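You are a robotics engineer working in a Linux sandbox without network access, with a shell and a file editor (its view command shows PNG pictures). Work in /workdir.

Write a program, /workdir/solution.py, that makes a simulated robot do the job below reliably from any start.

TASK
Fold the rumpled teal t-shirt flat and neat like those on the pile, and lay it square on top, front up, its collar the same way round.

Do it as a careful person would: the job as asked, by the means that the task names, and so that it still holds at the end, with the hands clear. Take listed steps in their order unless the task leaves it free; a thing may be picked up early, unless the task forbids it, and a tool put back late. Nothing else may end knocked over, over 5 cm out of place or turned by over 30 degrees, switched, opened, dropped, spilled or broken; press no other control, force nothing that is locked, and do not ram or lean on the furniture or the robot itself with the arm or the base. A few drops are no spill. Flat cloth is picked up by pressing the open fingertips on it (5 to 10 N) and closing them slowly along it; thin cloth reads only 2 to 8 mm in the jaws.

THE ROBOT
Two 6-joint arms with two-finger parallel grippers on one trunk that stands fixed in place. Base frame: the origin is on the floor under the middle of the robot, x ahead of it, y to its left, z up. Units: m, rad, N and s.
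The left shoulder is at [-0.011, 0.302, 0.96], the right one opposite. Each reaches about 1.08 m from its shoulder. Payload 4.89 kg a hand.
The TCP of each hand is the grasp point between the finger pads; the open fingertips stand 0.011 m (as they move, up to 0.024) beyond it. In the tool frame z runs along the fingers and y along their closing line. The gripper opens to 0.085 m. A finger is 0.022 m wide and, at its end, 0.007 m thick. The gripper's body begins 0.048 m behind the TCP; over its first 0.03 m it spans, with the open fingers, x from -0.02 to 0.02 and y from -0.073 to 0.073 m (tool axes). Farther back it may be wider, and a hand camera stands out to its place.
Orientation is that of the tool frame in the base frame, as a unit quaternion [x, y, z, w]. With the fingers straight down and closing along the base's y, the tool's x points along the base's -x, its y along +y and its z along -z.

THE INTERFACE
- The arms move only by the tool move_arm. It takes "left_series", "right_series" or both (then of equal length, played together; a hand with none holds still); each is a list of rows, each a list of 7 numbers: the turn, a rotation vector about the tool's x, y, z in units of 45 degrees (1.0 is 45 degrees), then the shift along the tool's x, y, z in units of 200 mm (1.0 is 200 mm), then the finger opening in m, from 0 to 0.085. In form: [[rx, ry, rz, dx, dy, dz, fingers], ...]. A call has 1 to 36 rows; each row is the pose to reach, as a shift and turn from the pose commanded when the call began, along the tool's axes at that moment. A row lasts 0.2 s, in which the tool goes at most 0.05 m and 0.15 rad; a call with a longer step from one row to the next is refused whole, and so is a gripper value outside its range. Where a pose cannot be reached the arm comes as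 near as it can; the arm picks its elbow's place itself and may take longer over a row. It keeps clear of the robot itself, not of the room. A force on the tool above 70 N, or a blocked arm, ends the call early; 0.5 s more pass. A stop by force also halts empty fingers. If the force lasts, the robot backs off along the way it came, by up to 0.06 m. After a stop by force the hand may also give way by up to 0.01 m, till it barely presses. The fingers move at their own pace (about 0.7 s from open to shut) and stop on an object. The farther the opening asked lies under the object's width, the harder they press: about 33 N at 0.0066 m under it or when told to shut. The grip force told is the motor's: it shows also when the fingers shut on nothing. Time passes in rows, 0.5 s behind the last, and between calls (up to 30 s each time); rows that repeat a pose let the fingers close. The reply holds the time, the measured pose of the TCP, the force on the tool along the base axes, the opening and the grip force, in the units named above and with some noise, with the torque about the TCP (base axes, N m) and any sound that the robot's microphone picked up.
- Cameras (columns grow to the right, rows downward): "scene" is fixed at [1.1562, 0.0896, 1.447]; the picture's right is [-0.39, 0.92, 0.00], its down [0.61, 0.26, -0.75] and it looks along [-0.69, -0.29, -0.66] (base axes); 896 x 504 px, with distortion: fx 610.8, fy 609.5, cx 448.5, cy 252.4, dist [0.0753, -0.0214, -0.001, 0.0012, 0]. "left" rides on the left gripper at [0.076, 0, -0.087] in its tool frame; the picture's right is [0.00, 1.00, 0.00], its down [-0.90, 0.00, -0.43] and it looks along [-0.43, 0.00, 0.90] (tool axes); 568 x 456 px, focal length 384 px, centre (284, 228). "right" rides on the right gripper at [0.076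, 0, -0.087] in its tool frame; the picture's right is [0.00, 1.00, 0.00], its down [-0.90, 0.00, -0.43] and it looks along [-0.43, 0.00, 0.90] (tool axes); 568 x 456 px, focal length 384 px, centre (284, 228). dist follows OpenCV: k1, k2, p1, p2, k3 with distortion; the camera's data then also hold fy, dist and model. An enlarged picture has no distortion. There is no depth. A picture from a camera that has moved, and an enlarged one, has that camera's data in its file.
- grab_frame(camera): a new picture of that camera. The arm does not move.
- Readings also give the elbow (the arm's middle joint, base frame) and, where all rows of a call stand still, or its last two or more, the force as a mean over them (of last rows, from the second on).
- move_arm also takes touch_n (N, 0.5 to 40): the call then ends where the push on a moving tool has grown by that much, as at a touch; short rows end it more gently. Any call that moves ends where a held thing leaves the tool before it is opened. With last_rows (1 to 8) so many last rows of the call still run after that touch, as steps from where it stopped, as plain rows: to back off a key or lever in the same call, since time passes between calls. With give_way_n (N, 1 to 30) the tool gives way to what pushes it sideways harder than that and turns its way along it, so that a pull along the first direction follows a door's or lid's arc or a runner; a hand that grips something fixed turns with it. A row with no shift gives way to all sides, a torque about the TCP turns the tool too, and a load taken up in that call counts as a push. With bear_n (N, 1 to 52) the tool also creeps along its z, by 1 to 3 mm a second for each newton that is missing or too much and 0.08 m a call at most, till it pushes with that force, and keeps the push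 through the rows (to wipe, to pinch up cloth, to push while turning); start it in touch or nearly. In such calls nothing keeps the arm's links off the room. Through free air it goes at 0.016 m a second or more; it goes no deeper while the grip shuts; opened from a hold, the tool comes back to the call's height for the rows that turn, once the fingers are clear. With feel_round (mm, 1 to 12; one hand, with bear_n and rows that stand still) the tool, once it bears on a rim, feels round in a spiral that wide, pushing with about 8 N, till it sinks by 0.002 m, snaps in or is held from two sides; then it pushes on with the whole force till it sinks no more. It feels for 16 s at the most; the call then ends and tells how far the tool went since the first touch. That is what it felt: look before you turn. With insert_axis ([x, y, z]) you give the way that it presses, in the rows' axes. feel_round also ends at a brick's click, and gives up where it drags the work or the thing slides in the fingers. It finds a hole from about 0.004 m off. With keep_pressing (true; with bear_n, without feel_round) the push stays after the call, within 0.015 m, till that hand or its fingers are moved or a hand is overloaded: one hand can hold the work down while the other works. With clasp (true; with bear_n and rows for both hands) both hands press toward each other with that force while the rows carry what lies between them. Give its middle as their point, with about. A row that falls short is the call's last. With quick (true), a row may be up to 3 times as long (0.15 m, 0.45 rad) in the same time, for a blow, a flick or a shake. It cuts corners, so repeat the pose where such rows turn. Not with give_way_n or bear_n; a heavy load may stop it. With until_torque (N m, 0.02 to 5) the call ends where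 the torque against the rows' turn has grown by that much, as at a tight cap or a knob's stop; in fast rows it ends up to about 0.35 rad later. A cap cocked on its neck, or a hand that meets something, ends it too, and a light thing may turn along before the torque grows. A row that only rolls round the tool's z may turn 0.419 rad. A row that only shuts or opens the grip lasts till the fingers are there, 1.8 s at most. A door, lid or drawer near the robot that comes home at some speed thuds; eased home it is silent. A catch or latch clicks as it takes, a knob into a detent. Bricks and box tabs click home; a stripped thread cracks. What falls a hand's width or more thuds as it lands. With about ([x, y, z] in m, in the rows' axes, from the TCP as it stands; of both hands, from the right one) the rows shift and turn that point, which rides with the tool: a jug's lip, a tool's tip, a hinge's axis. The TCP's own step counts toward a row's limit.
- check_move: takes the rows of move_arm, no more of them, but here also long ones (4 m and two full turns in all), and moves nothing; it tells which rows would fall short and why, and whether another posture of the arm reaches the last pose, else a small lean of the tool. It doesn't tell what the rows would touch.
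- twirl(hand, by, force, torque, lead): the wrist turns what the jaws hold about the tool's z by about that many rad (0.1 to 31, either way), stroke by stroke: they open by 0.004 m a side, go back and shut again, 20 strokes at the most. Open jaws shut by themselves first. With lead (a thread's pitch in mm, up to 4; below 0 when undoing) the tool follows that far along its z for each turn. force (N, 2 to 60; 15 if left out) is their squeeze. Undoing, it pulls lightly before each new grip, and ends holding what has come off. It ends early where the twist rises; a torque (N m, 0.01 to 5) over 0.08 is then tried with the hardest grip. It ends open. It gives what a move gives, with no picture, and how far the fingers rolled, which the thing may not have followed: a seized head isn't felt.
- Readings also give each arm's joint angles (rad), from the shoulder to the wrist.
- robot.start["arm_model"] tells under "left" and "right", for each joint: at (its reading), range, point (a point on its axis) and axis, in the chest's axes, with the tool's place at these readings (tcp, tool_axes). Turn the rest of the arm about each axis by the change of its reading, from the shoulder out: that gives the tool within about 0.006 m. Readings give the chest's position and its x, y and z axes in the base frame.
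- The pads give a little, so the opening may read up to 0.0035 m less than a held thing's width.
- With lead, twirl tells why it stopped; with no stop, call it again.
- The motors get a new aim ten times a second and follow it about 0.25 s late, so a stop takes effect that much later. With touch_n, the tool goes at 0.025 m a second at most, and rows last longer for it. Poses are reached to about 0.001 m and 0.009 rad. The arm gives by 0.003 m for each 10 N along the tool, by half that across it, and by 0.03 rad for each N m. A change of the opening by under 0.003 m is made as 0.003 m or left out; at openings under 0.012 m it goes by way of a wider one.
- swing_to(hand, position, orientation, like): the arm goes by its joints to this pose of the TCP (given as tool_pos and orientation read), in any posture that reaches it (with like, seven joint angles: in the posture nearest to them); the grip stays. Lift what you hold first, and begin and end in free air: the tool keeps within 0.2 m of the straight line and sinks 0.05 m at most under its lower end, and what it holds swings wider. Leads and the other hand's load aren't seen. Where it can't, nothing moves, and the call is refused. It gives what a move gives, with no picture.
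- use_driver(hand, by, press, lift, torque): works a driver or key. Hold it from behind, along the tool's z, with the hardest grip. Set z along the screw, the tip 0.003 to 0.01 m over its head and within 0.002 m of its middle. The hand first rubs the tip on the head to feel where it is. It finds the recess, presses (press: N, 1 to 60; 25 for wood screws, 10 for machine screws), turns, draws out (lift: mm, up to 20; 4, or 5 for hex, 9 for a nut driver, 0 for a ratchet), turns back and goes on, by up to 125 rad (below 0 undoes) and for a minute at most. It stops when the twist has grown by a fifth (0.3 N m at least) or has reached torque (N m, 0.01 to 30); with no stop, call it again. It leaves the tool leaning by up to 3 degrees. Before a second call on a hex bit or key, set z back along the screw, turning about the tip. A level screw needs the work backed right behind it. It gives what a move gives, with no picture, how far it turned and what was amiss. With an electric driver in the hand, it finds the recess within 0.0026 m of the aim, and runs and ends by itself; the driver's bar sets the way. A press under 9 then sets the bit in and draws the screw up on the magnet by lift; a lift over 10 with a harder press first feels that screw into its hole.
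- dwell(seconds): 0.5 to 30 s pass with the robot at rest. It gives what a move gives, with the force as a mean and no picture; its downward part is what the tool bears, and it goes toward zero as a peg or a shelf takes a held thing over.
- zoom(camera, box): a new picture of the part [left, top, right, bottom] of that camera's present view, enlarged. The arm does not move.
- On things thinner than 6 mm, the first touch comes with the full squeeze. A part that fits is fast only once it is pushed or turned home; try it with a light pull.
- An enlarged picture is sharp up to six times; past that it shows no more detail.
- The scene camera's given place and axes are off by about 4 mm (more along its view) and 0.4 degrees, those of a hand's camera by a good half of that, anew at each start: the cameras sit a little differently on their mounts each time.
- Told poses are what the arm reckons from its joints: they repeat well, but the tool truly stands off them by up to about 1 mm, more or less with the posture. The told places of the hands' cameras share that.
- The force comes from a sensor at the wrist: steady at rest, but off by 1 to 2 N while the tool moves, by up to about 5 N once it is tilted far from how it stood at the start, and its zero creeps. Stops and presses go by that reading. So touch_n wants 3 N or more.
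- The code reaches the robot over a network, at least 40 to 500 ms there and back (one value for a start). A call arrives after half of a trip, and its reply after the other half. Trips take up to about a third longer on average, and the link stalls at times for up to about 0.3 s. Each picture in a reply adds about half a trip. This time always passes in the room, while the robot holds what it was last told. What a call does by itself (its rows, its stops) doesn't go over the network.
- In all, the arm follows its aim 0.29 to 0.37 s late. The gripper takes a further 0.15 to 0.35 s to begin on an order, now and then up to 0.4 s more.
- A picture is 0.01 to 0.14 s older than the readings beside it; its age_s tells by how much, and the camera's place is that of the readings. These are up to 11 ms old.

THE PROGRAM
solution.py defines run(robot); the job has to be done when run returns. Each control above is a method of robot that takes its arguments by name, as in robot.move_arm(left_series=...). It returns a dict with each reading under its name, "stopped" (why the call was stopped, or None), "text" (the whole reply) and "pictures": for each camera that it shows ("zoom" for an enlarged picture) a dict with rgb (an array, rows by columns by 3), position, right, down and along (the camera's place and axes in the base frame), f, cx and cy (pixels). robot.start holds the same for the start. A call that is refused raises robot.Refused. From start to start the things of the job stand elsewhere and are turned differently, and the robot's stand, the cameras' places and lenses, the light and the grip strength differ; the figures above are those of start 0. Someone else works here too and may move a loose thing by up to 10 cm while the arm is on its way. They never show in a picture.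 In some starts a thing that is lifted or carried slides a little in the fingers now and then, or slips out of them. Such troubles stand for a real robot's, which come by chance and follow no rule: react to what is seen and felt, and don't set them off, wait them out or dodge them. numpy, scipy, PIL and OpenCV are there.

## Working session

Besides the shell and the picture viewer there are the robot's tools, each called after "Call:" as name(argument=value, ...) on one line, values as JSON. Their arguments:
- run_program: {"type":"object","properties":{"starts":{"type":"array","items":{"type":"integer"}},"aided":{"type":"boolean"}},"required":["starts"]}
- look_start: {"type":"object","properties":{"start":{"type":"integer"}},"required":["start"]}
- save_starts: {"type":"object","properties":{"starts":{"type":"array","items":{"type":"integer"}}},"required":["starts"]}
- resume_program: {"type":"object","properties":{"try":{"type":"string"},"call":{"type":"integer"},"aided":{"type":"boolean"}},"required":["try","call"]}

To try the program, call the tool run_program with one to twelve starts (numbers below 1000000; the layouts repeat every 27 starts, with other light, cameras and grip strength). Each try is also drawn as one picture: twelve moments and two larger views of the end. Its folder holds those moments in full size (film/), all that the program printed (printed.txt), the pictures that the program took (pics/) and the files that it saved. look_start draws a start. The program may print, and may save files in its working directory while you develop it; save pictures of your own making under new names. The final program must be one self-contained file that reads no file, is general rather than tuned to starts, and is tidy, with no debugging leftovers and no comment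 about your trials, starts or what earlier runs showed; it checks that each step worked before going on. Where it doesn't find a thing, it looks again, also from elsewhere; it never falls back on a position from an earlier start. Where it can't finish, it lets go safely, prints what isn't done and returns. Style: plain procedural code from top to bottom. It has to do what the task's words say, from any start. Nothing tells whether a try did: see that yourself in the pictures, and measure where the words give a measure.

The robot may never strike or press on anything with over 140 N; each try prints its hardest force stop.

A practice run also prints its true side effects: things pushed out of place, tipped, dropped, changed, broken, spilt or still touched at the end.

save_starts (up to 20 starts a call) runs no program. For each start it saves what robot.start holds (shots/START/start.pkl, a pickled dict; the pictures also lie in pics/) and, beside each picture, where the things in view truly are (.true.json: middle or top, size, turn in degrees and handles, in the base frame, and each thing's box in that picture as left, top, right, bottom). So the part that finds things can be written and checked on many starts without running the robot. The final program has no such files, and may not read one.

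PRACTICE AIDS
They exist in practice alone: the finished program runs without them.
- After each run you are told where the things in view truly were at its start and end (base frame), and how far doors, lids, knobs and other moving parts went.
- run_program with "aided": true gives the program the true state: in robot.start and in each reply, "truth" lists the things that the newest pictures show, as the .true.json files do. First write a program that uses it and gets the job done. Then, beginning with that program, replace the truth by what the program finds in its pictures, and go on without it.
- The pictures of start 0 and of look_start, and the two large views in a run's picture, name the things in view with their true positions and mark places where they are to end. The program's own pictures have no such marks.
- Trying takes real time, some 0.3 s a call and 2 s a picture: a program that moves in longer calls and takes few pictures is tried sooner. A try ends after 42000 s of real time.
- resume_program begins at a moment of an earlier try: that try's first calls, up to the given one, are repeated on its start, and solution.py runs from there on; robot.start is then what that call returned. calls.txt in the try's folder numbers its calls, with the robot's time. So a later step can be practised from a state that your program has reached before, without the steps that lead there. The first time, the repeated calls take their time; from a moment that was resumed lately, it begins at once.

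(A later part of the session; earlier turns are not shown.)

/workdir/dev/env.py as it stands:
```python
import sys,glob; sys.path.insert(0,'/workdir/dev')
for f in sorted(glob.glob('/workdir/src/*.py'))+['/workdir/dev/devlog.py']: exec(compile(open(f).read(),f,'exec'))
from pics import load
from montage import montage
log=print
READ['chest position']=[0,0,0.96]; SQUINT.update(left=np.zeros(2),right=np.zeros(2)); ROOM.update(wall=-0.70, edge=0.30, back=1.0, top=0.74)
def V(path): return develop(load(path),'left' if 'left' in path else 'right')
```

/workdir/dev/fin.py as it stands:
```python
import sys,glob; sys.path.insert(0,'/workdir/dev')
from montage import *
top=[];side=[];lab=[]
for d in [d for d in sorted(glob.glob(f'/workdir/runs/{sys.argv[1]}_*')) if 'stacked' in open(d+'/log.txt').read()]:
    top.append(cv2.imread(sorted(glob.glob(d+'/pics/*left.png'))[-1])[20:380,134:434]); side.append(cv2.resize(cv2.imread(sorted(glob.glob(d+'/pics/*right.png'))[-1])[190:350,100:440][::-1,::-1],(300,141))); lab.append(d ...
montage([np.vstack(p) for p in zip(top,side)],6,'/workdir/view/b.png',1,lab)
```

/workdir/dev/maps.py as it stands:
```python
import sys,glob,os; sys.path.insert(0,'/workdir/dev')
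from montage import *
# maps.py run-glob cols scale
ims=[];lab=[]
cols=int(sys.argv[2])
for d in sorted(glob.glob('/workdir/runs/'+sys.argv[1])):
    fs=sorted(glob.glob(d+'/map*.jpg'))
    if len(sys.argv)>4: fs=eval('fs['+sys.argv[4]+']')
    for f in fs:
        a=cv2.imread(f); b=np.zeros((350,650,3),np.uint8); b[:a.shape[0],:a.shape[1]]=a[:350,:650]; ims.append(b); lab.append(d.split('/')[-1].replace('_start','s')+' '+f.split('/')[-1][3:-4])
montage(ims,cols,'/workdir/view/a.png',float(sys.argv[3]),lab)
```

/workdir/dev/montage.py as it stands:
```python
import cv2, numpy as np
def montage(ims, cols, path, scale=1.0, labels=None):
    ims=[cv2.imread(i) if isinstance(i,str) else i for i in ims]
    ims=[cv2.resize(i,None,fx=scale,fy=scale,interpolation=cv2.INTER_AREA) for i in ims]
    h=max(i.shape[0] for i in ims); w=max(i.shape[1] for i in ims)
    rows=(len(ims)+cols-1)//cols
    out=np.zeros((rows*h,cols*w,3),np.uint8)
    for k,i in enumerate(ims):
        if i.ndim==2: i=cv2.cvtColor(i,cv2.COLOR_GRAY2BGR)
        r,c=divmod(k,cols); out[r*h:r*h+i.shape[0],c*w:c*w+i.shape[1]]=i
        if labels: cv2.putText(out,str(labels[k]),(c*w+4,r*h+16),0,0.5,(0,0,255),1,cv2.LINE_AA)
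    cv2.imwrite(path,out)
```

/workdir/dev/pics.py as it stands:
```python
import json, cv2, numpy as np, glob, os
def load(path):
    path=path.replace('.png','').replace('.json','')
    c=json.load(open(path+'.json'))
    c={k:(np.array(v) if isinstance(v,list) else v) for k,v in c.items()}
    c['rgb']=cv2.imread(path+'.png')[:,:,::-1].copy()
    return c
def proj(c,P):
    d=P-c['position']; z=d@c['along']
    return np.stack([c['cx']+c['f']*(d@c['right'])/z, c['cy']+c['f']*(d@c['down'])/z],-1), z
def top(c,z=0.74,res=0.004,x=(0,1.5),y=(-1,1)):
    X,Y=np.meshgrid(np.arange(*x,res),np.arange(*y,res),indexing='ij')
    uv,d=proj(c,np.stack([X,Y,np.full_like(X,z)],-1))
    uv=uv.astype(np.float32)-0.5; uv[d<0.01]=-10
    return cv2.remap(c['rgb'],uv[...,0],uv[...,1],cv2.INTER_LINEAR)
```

View /workdir/view/b.png

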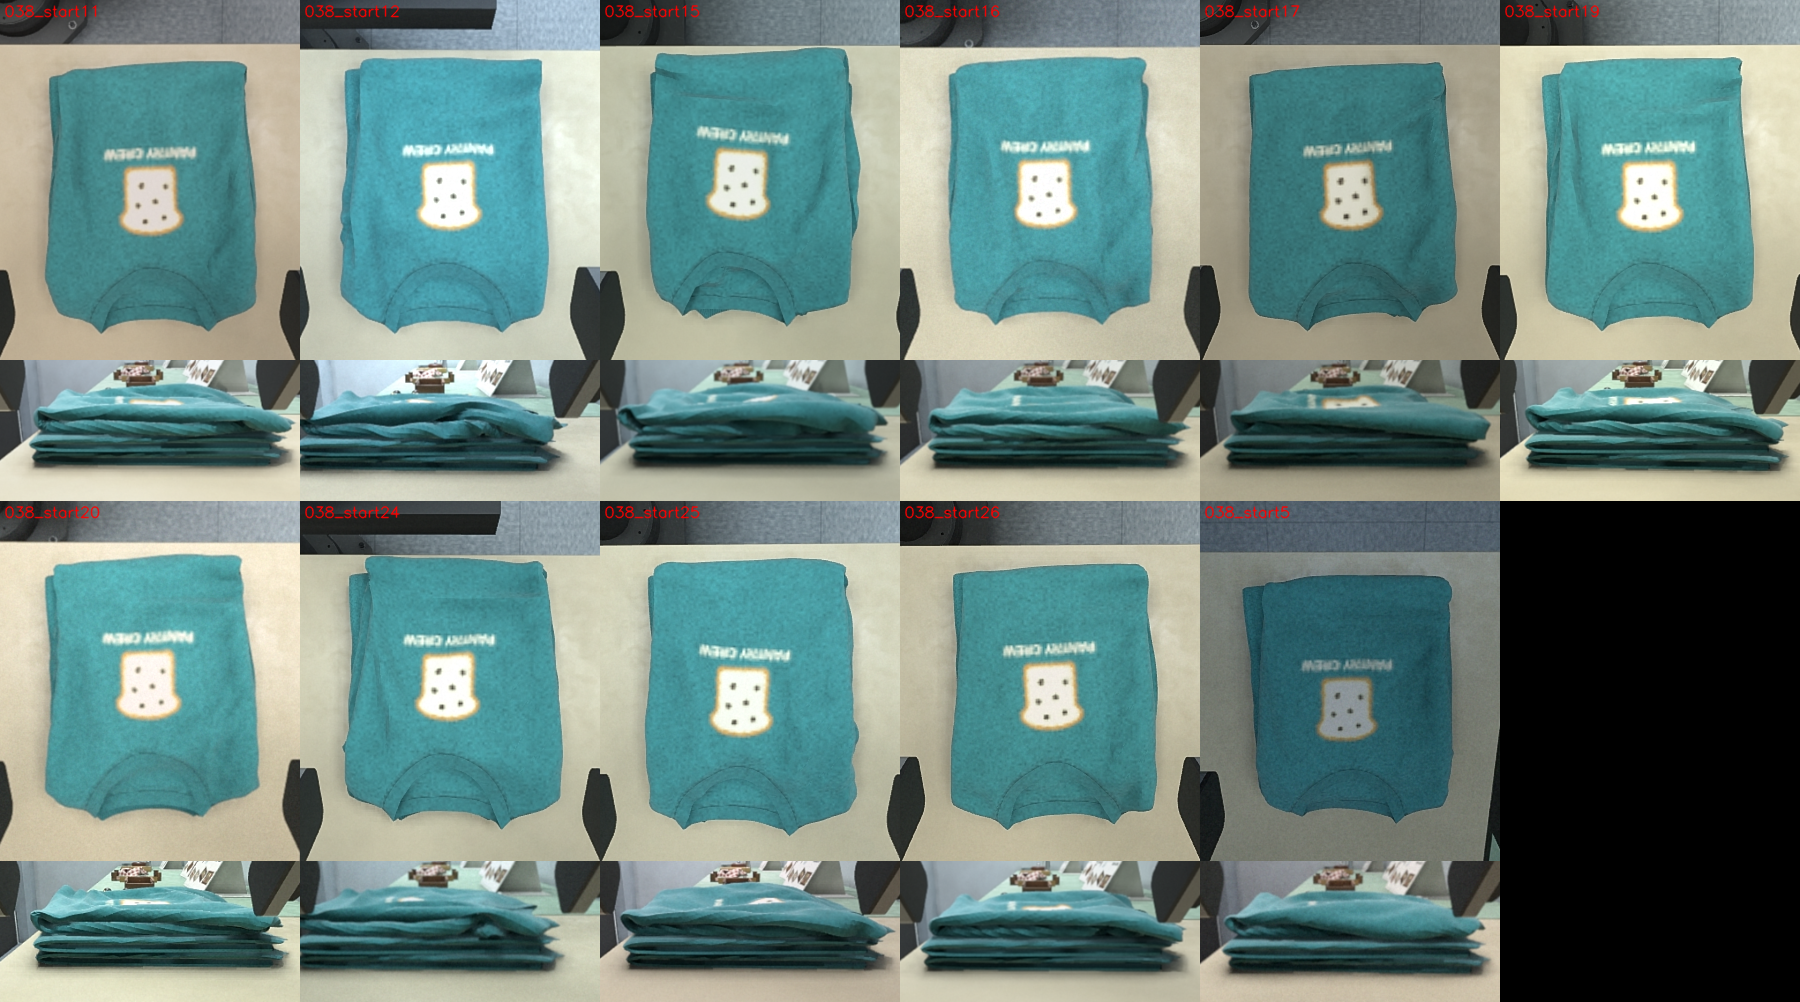

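```bash
cd /workdir && dev/sum 035 'variant|far edge|strip|packet|stacked' | sed -E 's/(\.[0-9]{3})[0-9]+/\1/g'; dev/sum 038 . | sed -n '/038_start7/,$p' | cut -c1-150; python3 dev/maps.py '038_start7' 4 0.7; python3 dev/fin.py 035
```

```text
--- 035_start0
0.0] variant 5 1799011642.640
105.6] far edge 1.556 half .127 bulge .004
122.6] strip [.759 -.124] 1.543 [.683 .273] .86 width .244 taper -.085
141.2] packet [.754 -.291] 1.498 [.341 .27] .88
183.3] stacked [.351 .314] .869 (([-.186, .163]), [[-140, -139, -141, -144, -147, -148], [140, 142, 147, 154, 159, 164]])
--- 035_start10
0.0] variant 4 1799011642.623
105.4] far edge 1.563 half .129 bulge .01
121.4] strip [.741 -.14] 1.571 [.678 .268] .89 width .249 taper -.059
141.6] packet [.739 -.306] 1.54 [.343 .271] .88
179.8] stacked [.357 .306] .874 (([-.182, .176]), [[-133, -139, -143, -147, -151, -152], [136, 136, 144, 148, 151, 153]])
--- 035_start2
0.0] variant 3 1799011642.481
105.1] far edge 1.561 half .125 bulge .004
120.7] strip [.735 -.115] 1.571 [.684 .28] .85 width .25 taper -.099
139.3] packet [.738 -.285] 1.525 [.336 .274] .89
177.6] stacked [.356 .318] .854 (([-.186, .169]), [[-133, -133, -141, -147, -148, -151], [136, 145, 153, 160, 164, 165]])
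--- 035_start4
0.0] variant 1 1799011641.751
87.1] far edge 1.578 half .12 bulge .009
101.0] strip [.75 -.111] 1.558 [.674 .278] .85 width .245 taper -.099
117.8] packet [.75 -.274] 1.518 [.351 .277] .86
156.9] stacked [.364 .32] .816 (([-.174, .187]), [[-132, -131, -138, -146, -157, -161], [133, 135, 143, 150, 158, 159]])
--- 035_start7
0.0] variant 2 1799011642.393
--- 035_start9
0.0] variant 0 1799011641.303
108.2] far edge 1.564 half .116 bulge .015
124.4] strip [.711 -.121] 1.554 [.682 .275] .9 width .255 taper -.027
146.1] packet [.709 -.286] 1.528 [.353 .274] .89
176.6] stacked [.376 .3] .878 (([-.193, .181]), [[-135, -136, -138, -140, -143, -143], [137, 144, 152, 154, 155, 155]])
--- 038_start7
0.0] variant 9 1799024590.5549514
8.6] squint {'left': ([-.16, 1.76]), 'right': ([-.318, -1.12])} pile top .7671468961364004
24.0] room {'top': .74, 'wall': -.592, 'back': .88, 'edge': .196} .0378
26.5] pile [.411 .487] .023 [.353 .278]
28.8] look .038 cut .0 2 print 0
28.8] collar 1 [.31 -.307] .16 .0058
28.8] collar -1 [.434 -.208] .63 .0076
31.5] pinch [.295 -.222 -1.892 -1.892] [.288 -.33 1.569 2.469] .008
46.6] span .71 1.6500000000000001
55.7] look .212 cut .0 2 print 0
55.7] collar 1 [.481 -.417] .72 .0017
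55.7] collar -1 [.477 -.412] .83 .002
55.7] side 1 .677 [.645 .281] [.059 .205]
55.7] pinch [.767 .206 -2.278 -2.278] [.404 -.218 .864 .864] .0
74.7] look .272 cut .0 2 print 92
74.7] near half 1.52 .0077 .0015 .99
74.7] pinch [.547 .165 -1.654 -1.654] [.497 -.43 1.487 1.487] .0
93.5] look .24 cut .0 2 print 0
93.5] near half 1.96 .008 .0062 .92
93.5] near half 1.96 .008 .0062 .92
93.5] collar 1 [.68 -.465] 1.54 .0014
93.5] collar -1 [.589 .196] -1.41 .0052
93.5] side 1 .592 [.544 .307] [.06 .205]
93.5] pinch [.403 .076 -1.393 -1.393] [.486 -.383 1.749 1.749] .0
112.1] look .244 cut .0 2 print 72
112.1] near half 1.86 .01 .0022 .94
112.1] collar 1 [.631 -.432] 1.43 .0021
112.1] collar -1 [.625 -.432] 1.43 .0022
112.1] side 1 .594 [.547 .305] [.064 .203]
112.1] pinch [.419 .139 -1.504 -1.504] [.45 -.329 1.637 1.637] .0
131.1] look .259 cut .0 2 print 0
131.1] near half 1.9 .0076 .006 .95
131.1] collar 1 [.607 -.436] 1.38 .0021
131.1] collar -1 [.609 -.435] 1.39 .0025
131.1] side 1 .577 [.527 .31] [.064 .203]
131.1] side -1 .67 [.668 -.117] [.08 -.195]
131.1] pinch [.827 .192 -1.619 -2.069] [.799 -.388 1.523 1.673] .0
150.2] look .257 cut .0 2 print 0
150.2] near half 1.94 .0087 .0083 .95
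150.2] hem 1.88 .0079
153.6] pinch [.339 -.226 1.571 1.496] .0
171.8] pinch [.415 .062 -1.571 -1.571] .0
196.2] pinch [.455 -.002 1.571 1.571] .0
211.9] span .71 .6
221.1] look .208 cut .0 2 print 32
221.1] collar 1 [.498 -.394] .91 .0018
221.1] collar -1 [.503 -.397] .85 .001
221.1] side 1 .648 [.637 .198] [.064 .203]
221.1] pinch [.737 .212 -2.251 -2.251] [.393 -.213 .891 .891] .0
239.7] look .176 cut .0 2 print 0
239.7] collar 1 [.608 -.444] 1.57 .0021
239.7] collar -1 [.62 -.444] 1.49 .0021
239.7] side 1 .441 [.434 -.002] [.067 .201]
239.7] side -1 .671 [.668 -.136] [.094 -.188]
239.7] pinch [.801 .195 -1.575 -1.725] [.799 -.369 1.567 1.717] .0
258.3] look .256 cut .0 2 print 0
258.3] near half 1.72 .0124 .0032 .93
258.3] collar 1 [.624 -.457] 1.58 .0014
258.3] collar -1 [.63 -.457] 1.5 .0016
258.3] side 1 .574 [.567 .164] [.061 .204]
258.3] pinch [.472 .099 -1.664 -1.664] [.427 -.384 1.478 1.478] .0
284.9] END the shirt is not folded on the pile: the shirt would not lie flat and folded
```

View /workdir/view/a.png

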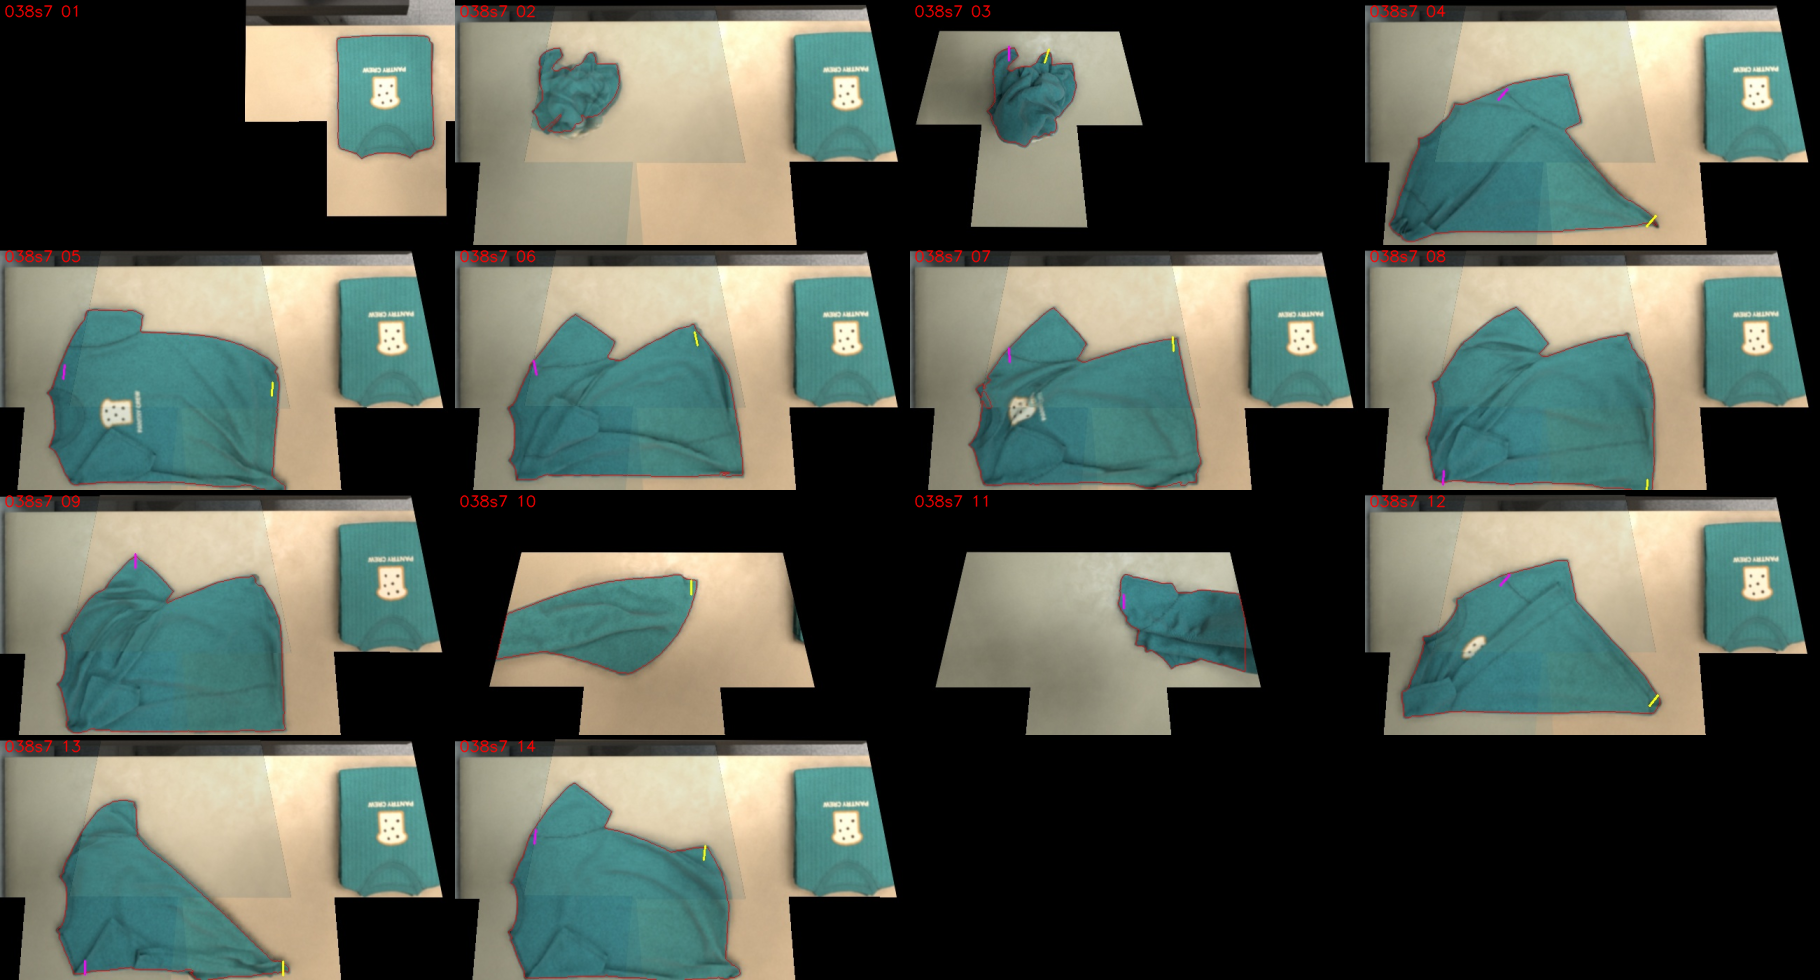

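View /workdir/view/b.png

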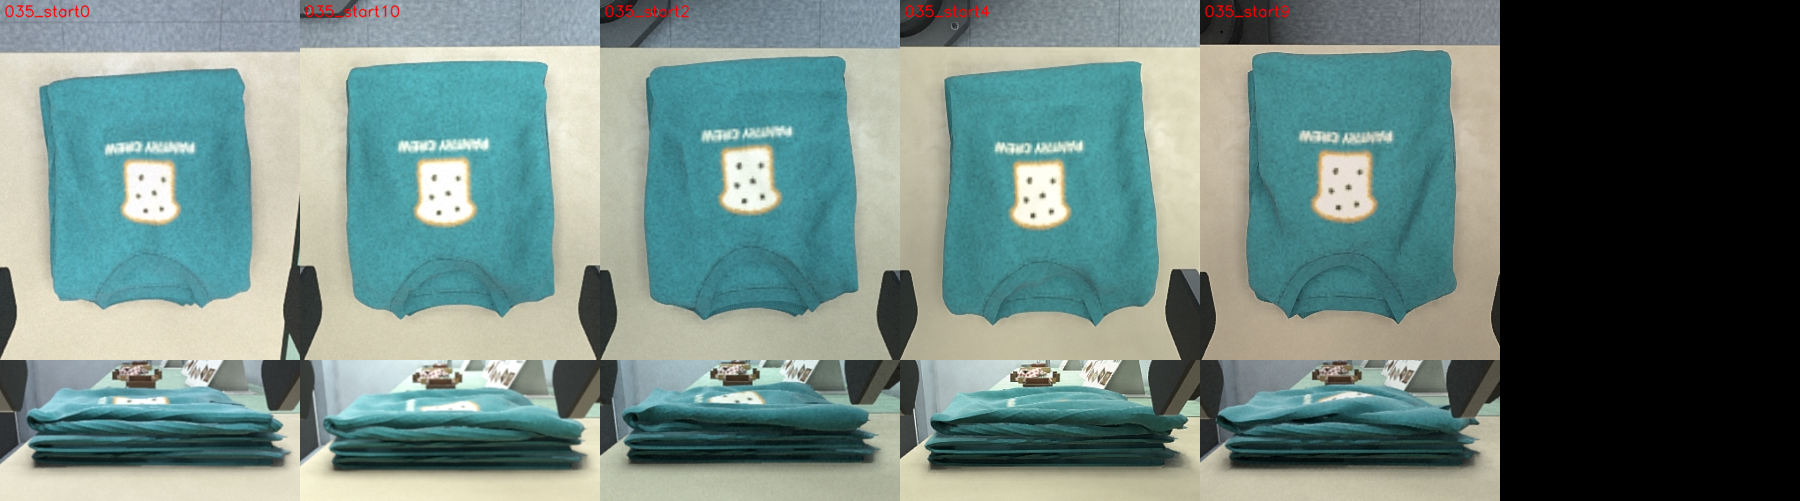

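```bash
cd /workdir && dev/lg 038_start7 55 94 260 | grep -v -e collar -e stage; echo; dev/lg 037_start7 55 98 260 | grep -v -e collar -e stage;  dev/sum 034 'variant|far edge|strip|packet|stacked' | sed -E 's/(\.[0-9]{3})[0-9]+/\1/g'; python3 dev/fin.py 034
```

```text
55.7] move 8 q l [.389 .116 1.299] ln[-.17 .] off[-3 0 -1]5 F[.4, -.1, -.3] w.0851 r [.392 -.32 1.3] ln[-.18 .] off[0 0 0]4 F[1.4, .1, -.1] w.0851 
55.7] truth right [[.765, .216, .759], [.504, -.124, .757], [.756, -.513, .756], [.348, -.058, .742]] [.485, -.401, .742] .63 .785
55.7] look .212 cut .0 2 print 0
55.7] side 1 .677 [.645 .281] [.059 .205]
55.7] pinch [.767 .206 -2.278 -2.278] [.404 -.218 .864 .864] .0
59.3] move 10 q r [.403 -.218 .744] ln[-. .] off[-1 0 1]6 F[.1, -.5, .9] w.0403 l [.767 .206 .744] ln[.01 -.] off[0 0 1]7 F[-.1, .6, -.1] w.0409 
61.2] move 1 r [.403 -.218 .744] ln[-. .] off[-1 0 3]4 F[.2, .8, 8.4] w.0045 l [.767 .205 .744] ln[.01 -.] off[0 0 4]10 F[.6, -.4, 4.9] w.0036 
65.2] move 16 q l [.236 .192 1.329] ln[-.01 .03] off[-4 0 -1]7 F[.0, -.5, -1.2] w.0031 r [.239 -.395 1.331] ln[-.47 .01] off[-1 1 1]5 F[1.2, .9, -.5] w.0039 
70.5] move 21 l [.804 .192 .755] ln[.05 .] off[-1 0 1]3 F[-.2, .0, .3] w.0031 r [.802 -.397 .753] ln[.04 -.04] off[-2 -1 -1]9 F[.0, .5, .3] w.0039 
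72.1] move 1 l [.804 .192 .755] ln[.05 .] off[-1 0 1]4 F[.2, .5, -.2] w.0353 r [.803 -.397 .754] ln[.04 -.04] off[-2 -1 -1]7 F[.3, .0, .4] w.0353 
74.7] move 8 q l [.389 .116 1.299] ln[-.17 -.] off[-3 0 -1]7 F[.8, -.2, -.5] w.0851 r [.392 -.32 1.3] ln[-.17 .] off[-1 0 0]6 F[.6, .1, -.4] w.0851 
74.7] truth right [[.839, .19, .756], [.512, .151, .742], [.35, -.348, .741], [.671, -.316, .749]] [.636, -.464, .742] .79 .768
74.7] look .272 cut .0 2 print 92
74.7] near half 1.52 .0077 .0015 .99
74.7] pinch [.547 .165 -1.654 -1.654] [.497 -.43 1.487 1.487] .0
78.2] move 10 q r [.495 -.43 .744] ln[-.01 -.12] off[-2 0 0]5 F[.1, -.4, .0] w.0504 l [.547 .165 .742] ln[.01 -.] off[-1 0 0]6 F[.6, .5, -.4] w.0504 
80.0] move 1 r [.496 -.43 .745] ln[-.01 -.12] off[-2 0 3]4 F[-.7, .0, 9.2] w.0101 l [.547 .165 .744] ln[.01 -.01] off[0 0 4]8 F[-.6, -.8, 8.8] w.0039 
81.0] move 1 r [.495 -.43 .745] ln[-.01 -.11] off[-2 0 3]6 F[1.0, 1.5, 8.1] w.0039 l [.547 .165 .744] ln[. -.01] off[0 0 4]8 F[-.9, -.7, 8.8] w.0039 
84.3] move 12 q l [.237 .188 1.269] ln[. .03] off[-3 0 -2]5 F[.9, -.2, -.7] w.0036 r [.239 -.416 1.272] ln[-.47 -.04] off[-1 0 1]3 F[1.3, .7, -1.1] w.0039 
89.3] move 21 l [.789 .188 .756] ln[. .] off[-1 0 1]3 F[-.5, .1, -.3] w.0039 r [.788 -.417 .754] ln[-.01 -.11] off[-2 -1 -1]9 F[-.1, .1, -.1] w.0039 
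91.0] move 1 l [.789 .188 .756] ln[. .] off[-1 0 1]2 F[-.3, .8, -.2] w.0347 r [.788 -.417 .754] ln[-.01 -.11] off[-2 -1 -1]7 F[.5, -.2, -.2] w.0347 
93.5] move 8 q l [.389 .116 1.299] ln[-.17 .] off[-3 0 -1]5 F[.8, .1, -.3] w.0851 r [.392 -.321 1.3] ln[-.17 .] off[0 -1 0]2 F[.7, -.2, .0] w.0851 
93.5] truth right [[.474, .137, .744], [.673, .18, .746], [.579, -.345, .747], [.347, -.287, .741]] [.676, -.449, .742] .72 .768
93.5] look .24 cut .0 2 print 0
93.5] near half 1.96 .008 .0062 .92
93.5] near half 1.96 .008 .0062 .92
93.5] side 1 .592 [.544 .307] [.06 .205]
93.5] pinch [.403 .076 -1.393 -1.393] [.486 -.383 1.749 1.749] .0

56.2] move 8 q l [.39 .114 1.299] ln[-.17 .] off[-1 -2 0]6 F[.7, .5, -1.0] w.0851 r [.39 -.32 1.3] ln[-.17 .] off[0 0 0]7 F[.8, .3, -.2] w.0851 
56.2] truth right [[.775, .206, .752], [.505, -.136, .755], [.752, -.511, .754], [.34, -.075, .742]] [.485, -.416, .742] .65 .784
58.0] move 2 q l [.39 .195 1.3] ln[-.17 .] off[-1 -1 0]6 F[1.1, .1, .4] w.0851 r [.39 -.241 1.3] ln[-.17 -.] off[0 -1 0]6 F[.2, .0, -.4] w.0851 
58.0] truth right [[.775, .206, .752], [.505, -.136, .755], [.752, -.511, .754], [.34, -.075, .742]] [.485, -.416, .742] .65 .784
60.1] move 3 q l [.389 .034 1.299] ln[-.17 .01] off[-1 -2 -1]10 F[1.4, .3, -.5] w.0851 r [.39 -.401 1.299] ln[-.17 .01] off[0 -1 0]7 F[.6, .1, .0] w.0851 
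60.1] truth right [[.775, .206, .752], [.505, -.136, .755], [.752, -.511, .754], [.34, -.075, .742]] [.485, -.416, .742] .65 .784
60.1] look .216 cut .0 6 print 0
60.1] side 1 .686 [.657 .269] [.059 .205]
60.1] pinch [.771 .195 -2.28 -2.28] [.4 -.237 .861 .861] .0
63.8] move 10 q r [.401 -.237 .743] ln[. .] off[1 0 1]2 F[.2, -.1, 2.4] w.0395 l [.772 .194 .743] ln[.04 .05] off[1 -1 0]6 F[.1, .6, .5] w.0403 
65.5] move 1 r [.401 -.237 .744] ln[. -.] off[1 0 3]6 F[.5, .4, 6.4] w.0039 l [.772 .194 .744] ln[.04 .04] off[1 -1 3]7 F[.6, -.4, 3.6] w.0031 
69.5] move 16 q l [.239 .191 1.33] ln[-.02 .03] off[-1 -1 0]4 F[-.1, -.2, -1.1] w.0031 r [.239 -.396 1.33] ln[-.47 .] off[-1 0 0]4 F[1.2, 1.1, -.7] w.0039 
74.7] move 21 l [.803 .191 .754] ln[.06 .] off[0 -1 0]9 F[-.2, -.6, .0] w.0031 r [.803 -.395 .755] ln[.04 -.04] off[0 1 1]4 F[-.5, .3, .4] w.0039 
76.3] move 1 l [.803 .191 .754] ln[.06 .] off[0 -1 0]9 F[.0, -.4, -.3] w.0353 r [.803 -.395 .755] ln[.04 -.04] off[0 1 1]6 F[.0, .0, .2] w.0353 
78.9] move 8 q l [.39 .115 1.299] ln[-.17 .] off[0 -1 -1]7 F[1.2, .0, -.3] w.0851 r [.39 -.32 1.3] ln[-.17 .] off[0 0 0]6 F[.3, .2, -.5] w.0851 
78.9] truth right [[.824, .197, .75], [.431, .195, .742], [.317, -.336, .741], [.658, -.318, .75]] [.646, -.464, .742] .81 .774
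78.9] look .277 cut .0 2 print 86
78.9] near half 1.54 .0046 .0013 1.0
78.9] pinch [.532 .164 -1.618 -1.618] [.504 -.432 1.524 1.524] .0
82.5] move 10 q r [.504 -.432 .743] ln[-. -.12] off[0 0 0]3 F[.5, .2, .3] w.0504 l [.532 .164 .743] ln[. .] off[1 -1 1]6 F[.0, .8, .2] w.0504 
85.1] move 1 r [.505 -.432 .745] ln[-. -.12] off[1 0 4]5 F[-.6, -.1, 7.8] w.0031 l [.533 .163 .745] ln[. .] off[1 -1 4]7 F[.2, 2.1, 9.6] w.0036 
88.4] move 12 q l [.239 .187 1.27] ln[. .03] off[-1 0 0]7 F[-.1, .0, -1.1] w.0036 r [.24 -.416 1.27] ln[-.47 -.01] off[0 0 0]5 F[1.3, .1, -1.1] w.0031 
93.4] move 21 l [.79 .186 .755] ln[. .] off[0 -2 1]8 F[.3, -.4, -.2] w.0036 r [.79 -.414 .755] ln[.01 -.11] off[0 1 1]4 F[-.3, .4, .4] w.0031 
95.0] move 1 l [.791 .186 .754] ln[-. .] off[1 -1 0]8 F[.4, .0, -.4] w.0356 r [.79 -.414 .754] ln[.01 -.11] off[0 1 0]4 F[-.2, .1, -.1] w.0353 
97.6] move 8 q l [.39 .115 1.299] ln[-.17 .] off[-1 -1 0]5 F[.5, .4, -1.1] w.0851 r [.39 -.32 1.299] ln[-.17 .] off[0 0 0]4 F[.9, -.2, -.1] w.0851 
97.6] truth right [[.451, .222, .742], [.701, .205, .752], [.587, -.341, .746], [.366, -.292, .741]] [.675, -.445, .742] .73 .77
97.6] look .247 cut .0 2 print 0
97.6] near half 1.57 .0028 .0009 1.0
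97.6] far edge 1.576 half .116 bulge .01
97.6] pinch [.453 .206 -1.571 -1.571] [.354 -.276 1.571 1.496] .0
--- 034_start0
0.0] variant 8 1799010351.437
104.4] far edge 1.577 half .124 bulge .013
121.0] strip [.767 -.129] 1.561 [.682 .267] .9 width .25 taper -.03
143.3] packet [.762 -.295] 1.571 [.332 .266] .89
--- 034_start10
0.0] variant 11 1799010352.054
103.7] far edge 1.571 half .133 bulge .005
119.1] strip [.741 -.144] 1.543 [.678 .284] .85 width .251 taper -.085
135.2] packet [.736 -.308] 1.534 [.343 .284] .86
--- 034_start2
0.0] variant 10 1799010351.836
98.5] far edge 1.567 half .124 bulge .007
113.9] strip [.741 -.117] 1.591 [.676 .273] .86 width .245 taper -.071
135.0] packet [.752 -.291] 1.516 [.34 .271] .87
--- 034_start4
0.0] variant 6 1799010350.029
89.0] far edge 1.582 half .124 bulge .005
104.2] strip [.75 -.118] 1.557 [.684 .266] .89 width .248 taper -.039
120.2] packet [.746 -.283] 1.518 [.344 .265] .88
--- 034_start7
0.0] variant 9 1799010351.550
92.2] far edge 1.575 half .121 bulge .009
108.2] strip [.658 -.117] 1.571 [.676 .286] .85 width .251 taper -.076
126.9] packet [.655 -.274] 1.556 [.345 .284] .86
--- 034_start9
0.0] variant 7 1799010350.940
101.4] far edge 1.582 half .12 bulge .016
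116.4] strip [.707 -.118] 1.571 [.678 .288] .85 width .253 taper -.094
134.2] packet [.704 -.279] 1.571 [.344 .286] .87Traceback (most recent call last):
  File "/workdir/dev/fin.py", line 6, in <module>
    montage([np.vstack(p) for p in zip(top,side)],6,'/workdir/view/b.png',1,lab)
    ~~~~~~~^^^^^^^^^^^^^^^^^^^^^^^^^^^^^^^^^^^^^^^^^^^^^^^^^^^^^^^^^^^^^^^^^^^^^
  File "/workdir/dev/montage.py", line 5, in montage
    h=max(i.shape[0] for i in ims); w=max(i.shape[1] for i in ims)
ValueError: max() iterable argument is empty
```

View /workdir/runs/038_start7/film.png

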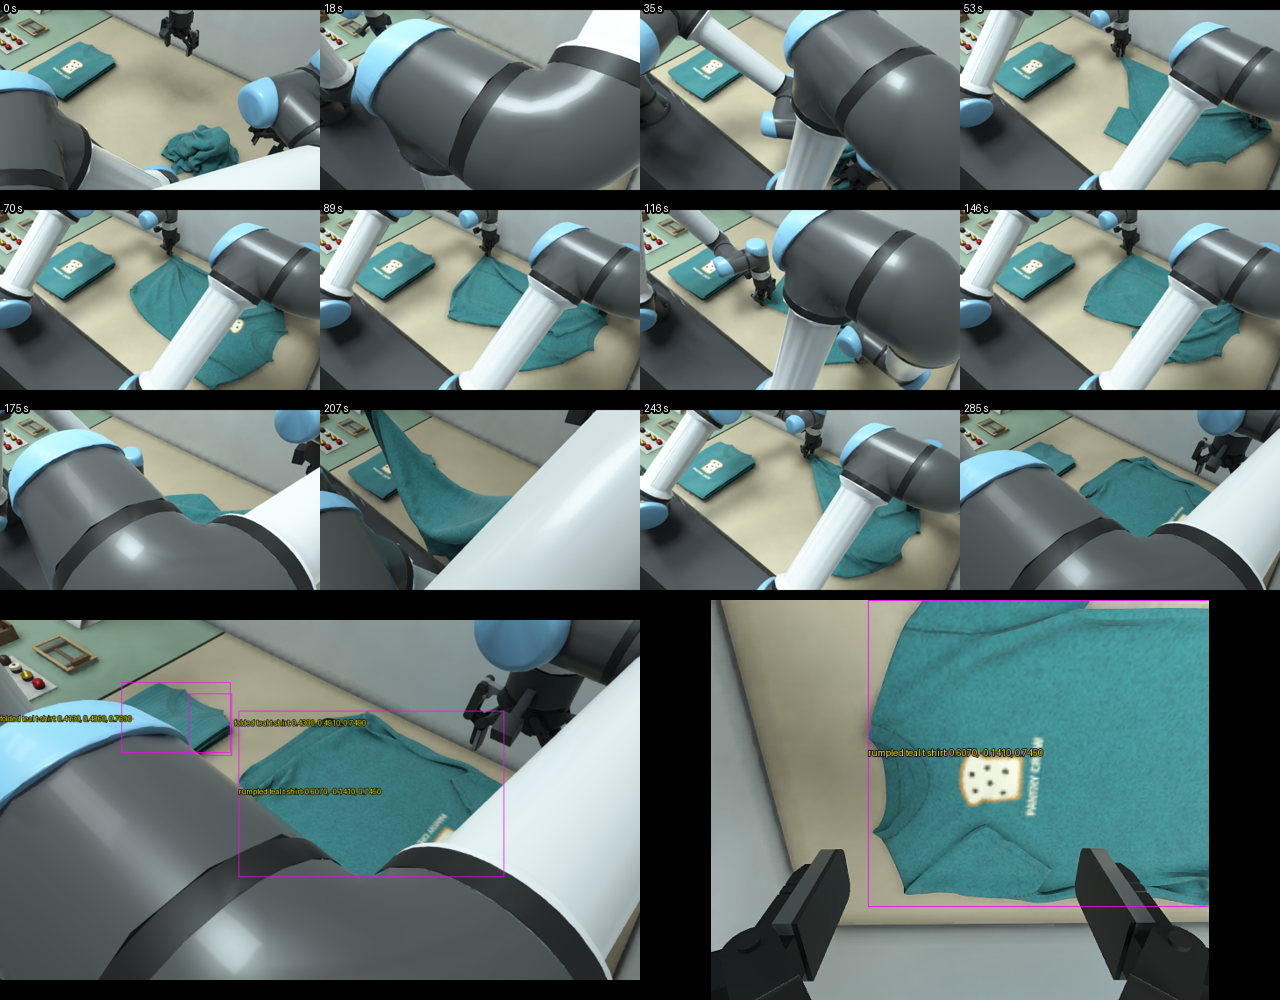

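View /workdir/view/b.png

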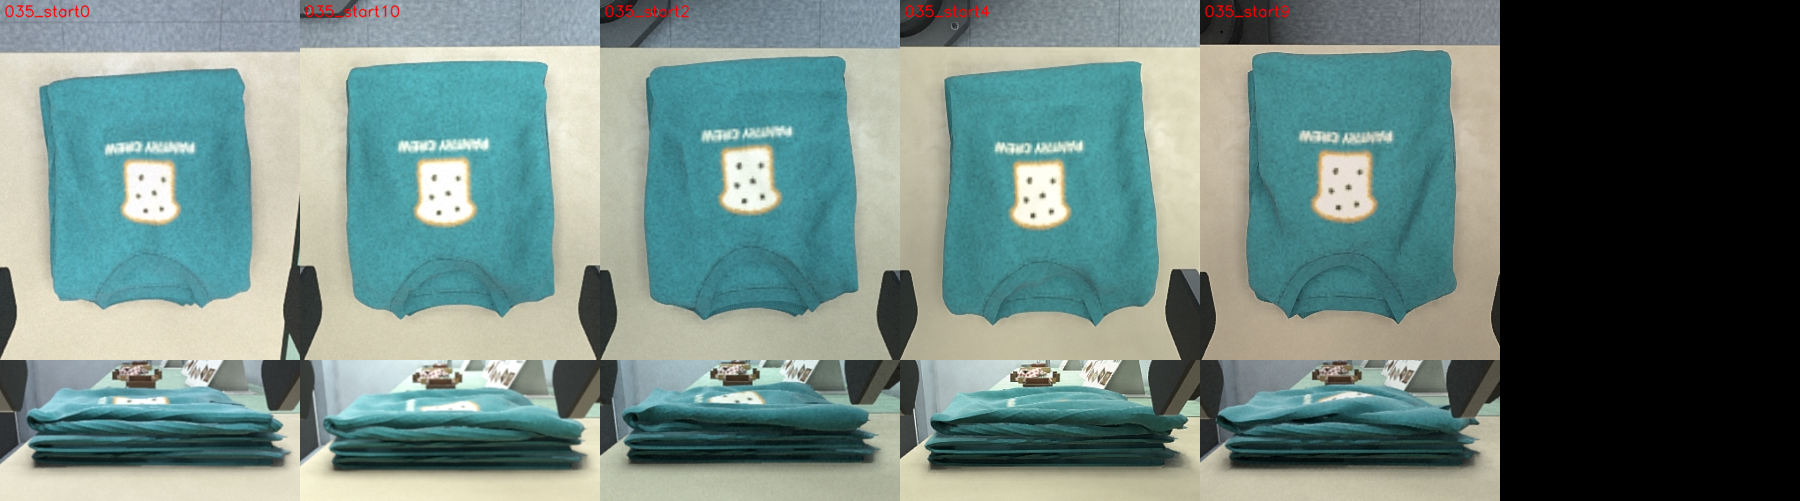

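```bash
cd /workdir && dev/lg 038_start7 93 290 200 | grep -e truth -e pinch -e span | awk '!s[$0]++'; cat dev/mapset.py; cat > /tmp/t.py <<'E'
import re,glob,ast
exec(open('/workdir/dev/env.py').read())
log=lambda *a:None
rows=[]
for d in sorted(glob.glob('/workdir/runs/03[3-8]_*')):
    L=open(d+'/log.txt').read().split('\n')
    tr=None
    for i,l in enumerate(L):
        if 'truth right' in l:
            tr=np.array(ast.literal_eval(re.search(r'\[\[.*\]\]',l).group(0)))[:,:2]
        if '   side ' in l and 'pinch' in L[i+1] and tr is not None:
            p=np.array(re.search(r'pinch \[([^\]]*)\]',L[i+1]).group(1).split(),float)[:2]
            rows.append((d[-11:], l[14:].strip(), round(norm(tr[:2]-p,axis=1).min(),3)))
for r in rows: print(*r)
E
python3 /tmp/t.py | sed 's/  */ /g'
```

```text
93.5] truth right [[.474, .137, .744], [.673, .18, .746], [.579, -.345, .747], [.347, -.287, .741]] [.676, -.449, .742] .72 .768
93.5] pinch [.403 .076 -1.393 -1.393] [.486 -.383 1.749 1.749] .0
112.1] truth right [[.721, .212, .745], [.536, .181, .742], [.326, -.223, .741], [.665, -.326, .752]] [.635, -.419, .742] .72 .788
112.1] pinch [.419 .139 -1.504 -1.504] [.45 -.329 1.637 1.637] .0
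131.1] truth right [[.512, .205, .742], [.696, .19, .751], [.67, -.35, .745], [.323, -.201, .741]] [.605, -.42, .742] .76 .774
131.1] pinch [.827 .192 -1.619 -2.069] [.799 -.388 1.523 1.673] .0
150.2] truth right [[.496, .185, .742], [.689, .176, .756], [.686, -.363, .745], [.335, -.247, .746]] [.617, -.432, .742] .75 .774
153.6] pinch [.339 -.226 1.571 1.496] .0
171.8] pinch [.415 .062 -1.571 -1.571] .0
196.2] truth right [[.44, .338, .897], [.489, .34, 1.232], [.586, .327, .742], [.399, -.015, .741]] [.598, .078, .742] .2 1.299
196.2] pinch [.455 -.002 1.571 1.571] .0
211.9] span .71 .6
221.1] truth right [[.452, -.026, .748], [.703, .212, .742], [.334, -.06, .741], [.734, -.514, .743]] [.514, -.386, .742] .61 .773
221.1] pinch [.737 .212 -2.251 -2.251] [.393 -.213 .891 .891] .0
239.7] truth right [[.761, -.16, .769], [.791, .168, .757], [.674, -.313, .748], [.323, -.253, .741]] [.61, -.428, .742] .53 .784
239.7] pinch [.801 .195 -1.575 -1.725] [.799 -.369 1.567 1.717] .0
258.3] truth right [[.487, .063, .75], [.822, .154, .758], [.698, -.324, .75], [.287, -.292, .741]] [.622, -.442, .742] .75 .789
258.3] pinch [.472 .099 -1.664 -1.664] [.427 -.384 1.478 1.478] .0
279.9] truth right [[.81, .071, .743], [.424, .175, .742], [.376, -.283, .741], [.692, -.304, .745]] [.621, -.432, .742] .81 .771
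exec(open('/workdir/dev/env.py').read())
def patch_of(f):
    a=cv2.imread(f)[...,::-1].astype(np.float32)
    red=(a[...,0]>a[...,1]+25)&(a[...,0]>a[...,2]+25)&(a[...,1]<130)
    ex=a[...,1]-a[...,0]; teal=((ex>0.19*(a[...,1]+a[...,0]))&(ex>8))
    m=np.zeros((len(MAP_X),len(MAP_Y)),np.uint8); t=cv2.morphologyEx((teal|red).astype(np.uint8),cv2.MORPH_CLOSE,disc(0.004)); m[100:100+t.shape[0],140:140+t.shape[1]]=t
    cs=[c for c in cv2.findContours(m,cv2.RETR_EXTERNAL,cv2.CHAIN_APPROX_NONE)[0] if c[:,0,0].min()<480 and cv2.contourArea(c)>5000]
    if not cs: return None
    c=max(cs,key=cv2.contourArea); cells=cv2.drawContours(np.zeros_like(m),[c],0,1,-1)
    return {'cells':cells,'area':cv2.contourArea(c)*CELL**2,'outline':cell_xy(c[:,0,::-1]),'middle':middle_of(cells),'print':cv2.morphologyEx(cells&~m,cv2.MORPH_OPEN,disc(0.006)),'cut':0}
/034_start0 side 1 0.697 [0.686 0.201] [0.061 0.204] 0.003
034_start10 side 1 0.696 [0.681 0.217] [0.066 0.202] 0.013
/034_start2 side 1 0.702 [0.686 0.22 ] [0.064 0.203] 0.011
/034_start4 side 1 0.695 [0.674 0.244] [0.059 0.205] 0.016
/034_start7 side 1 0.685 [0.664 0.242] [0.065 0.203] 0.012
/034_start9 side 1 0.704 [0.688 0.224] [0.063 0.203] 0.008
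/035_start0 side 1 0.697 [0.683 0.211] [0.061 0.204] 0.016
035_start10 side 1 0.694 [0.675 0.235] [0.061 0.204] 0.009
/035_start2 side 1 0.697 [0.674 0.252] [0.059 0.205] 0.003
/035_start4 side 1 0.689 [0.67 0.235] [0.063 0.203] 0.009
/035_start9 side 1 0.701 [0.682 0.238] [0.069 0.2 ] 0.018
/036_start1 side 1 0.695 [0.682 0.207] [0.058 0.206] 0.014
036_start12 side 1 0.694 [0.661 0.286] [0.06 0.205] 0.014
036_start13 side 1 0.694 [0.68 0.211] [0.061 0.204] 0.009
036_start14 side 1 0.671 [0.647 0.251] [0.061 0.204] 0.01
036_start18 side 1 0.675 [0.663 0.202] [0.06 0.205] 0.024
036_start19 side 1 0.678 [0.666 0.201] [0.062 0.204] 0.014
036_start21 side 1 0.698 [0.687 0.197] [0.059 0.205] 0.004
036_start22 side 1 0.662 [0.651 0.191] [0.063 0.203] 0.07
/036_start3 side 1 0.698 [0.682 0.22 ] [0.061 0.204] 0.006
/036_start6 side 1 0.695 [0.684 0.199] [0.062 0.204] 0.014
/036_start7 side 1 0.692 [0.661 0.279] [0.059 0.205] 0.01
/036_start7 side 1 0.654 [0.631 0.248] [0.066 0.202] 0.025
/036_start7 side 1 0.661 [0.658 0.131] [0.061 0.204] 0.032
/036_start7 side 1 0.605 [0.591 0.206] [0.063 0.203] 0.055
/036_start7 side 1 0.633 [0.591 0.301] [0.061 0.204] 0.055
/037_start1 side 1 0.703 [0.681 0.249] [0.058 0.206] 0.009
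037_start12 side 1 0.697 [0.679 0.234] [0.061 0.204] 0.014
037_start12 side 1 0.698 [0.686 0.201] [0.06 0.205] 0.004
037_start14 side 1 0.689 [0.675 0.213] [0.06 0.205] 0.004
037_start19 side 1 0.701 [0.673 0.272] [0.059 0.205] 0.009
037_start24 side 1 0.683 [0.657 0.262] [0.058 0.206] 0.004
037_start24 side 1 0.685 [0.666 0.234] [0.059 0.205] 0.016
/037_start7 side 1 0.686 [0.657 0.269] [0.059 0.205] 0.012
/037_start7 side 1 0.664 [0.662 0.119] [0.067 0.201] 0.087
/037_start7 side 1 0.626 [0.623 0.139] [0.06 0.205] 0.019
038_start11 side 1 0.697 [0.687 0.193] [0.061 0.204] 0.007
038_start12 side 1 0.695 [0.668 0.265] [0.057 0.206] 0.01
038_start15 side 1 0.693 [0.677 0.223] [0.061 0.204] 0.009
038_start16 side 1 0.698 [0.684 0.211] [0.06 0.205] 0.011
038_start17 side 1 0.697 [0.685 0.201] [0.061 0.204] 0.008
038_start19 side 1 0.698 [0.671 0.267] [0.056 0.207] 0.009
038_start20 side 1 0.703 [0.686 0.224] [0.061 0.204] 0.011
038_start24 side 1 0.682 [0.656 0.263] [0.06 0.205] 0.004
038_start25 side 1 0.695 [0.687 0.182] [0.061 0.204] 0.006
038_start26 side 1 0.693 [0.666 0.264] [0.057 0.206] 0.014
/038_start5 side 1 0.697 [0.679 0.234] [0.061 0.204] 0.001
/038_start7 side 1 0.677 [0.645 0.281] [0.059 0.205] 0.01
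/038_start7 side 1 0.592 [0.544 0.307] [0.06 0.205] 0.094
/038_start7 side 1 0.594 [0.547 0.305] [0.064 0.203] 0.124
/038_start7 side -1 0.67 [ 0.668 -0.117] [ 0.08 -0.195] 0.131
/038_start7 side 1 0.648 [0.637 0.198] [0.064 0.203] 0.034
/038_start7 side -1 0.671 [ 0.668 -0.136] [ 0.094 -0.188] 0.029
/038_start7 side 1 0.574 [0.567 0.164] [0.061 0.204] 0.039
```

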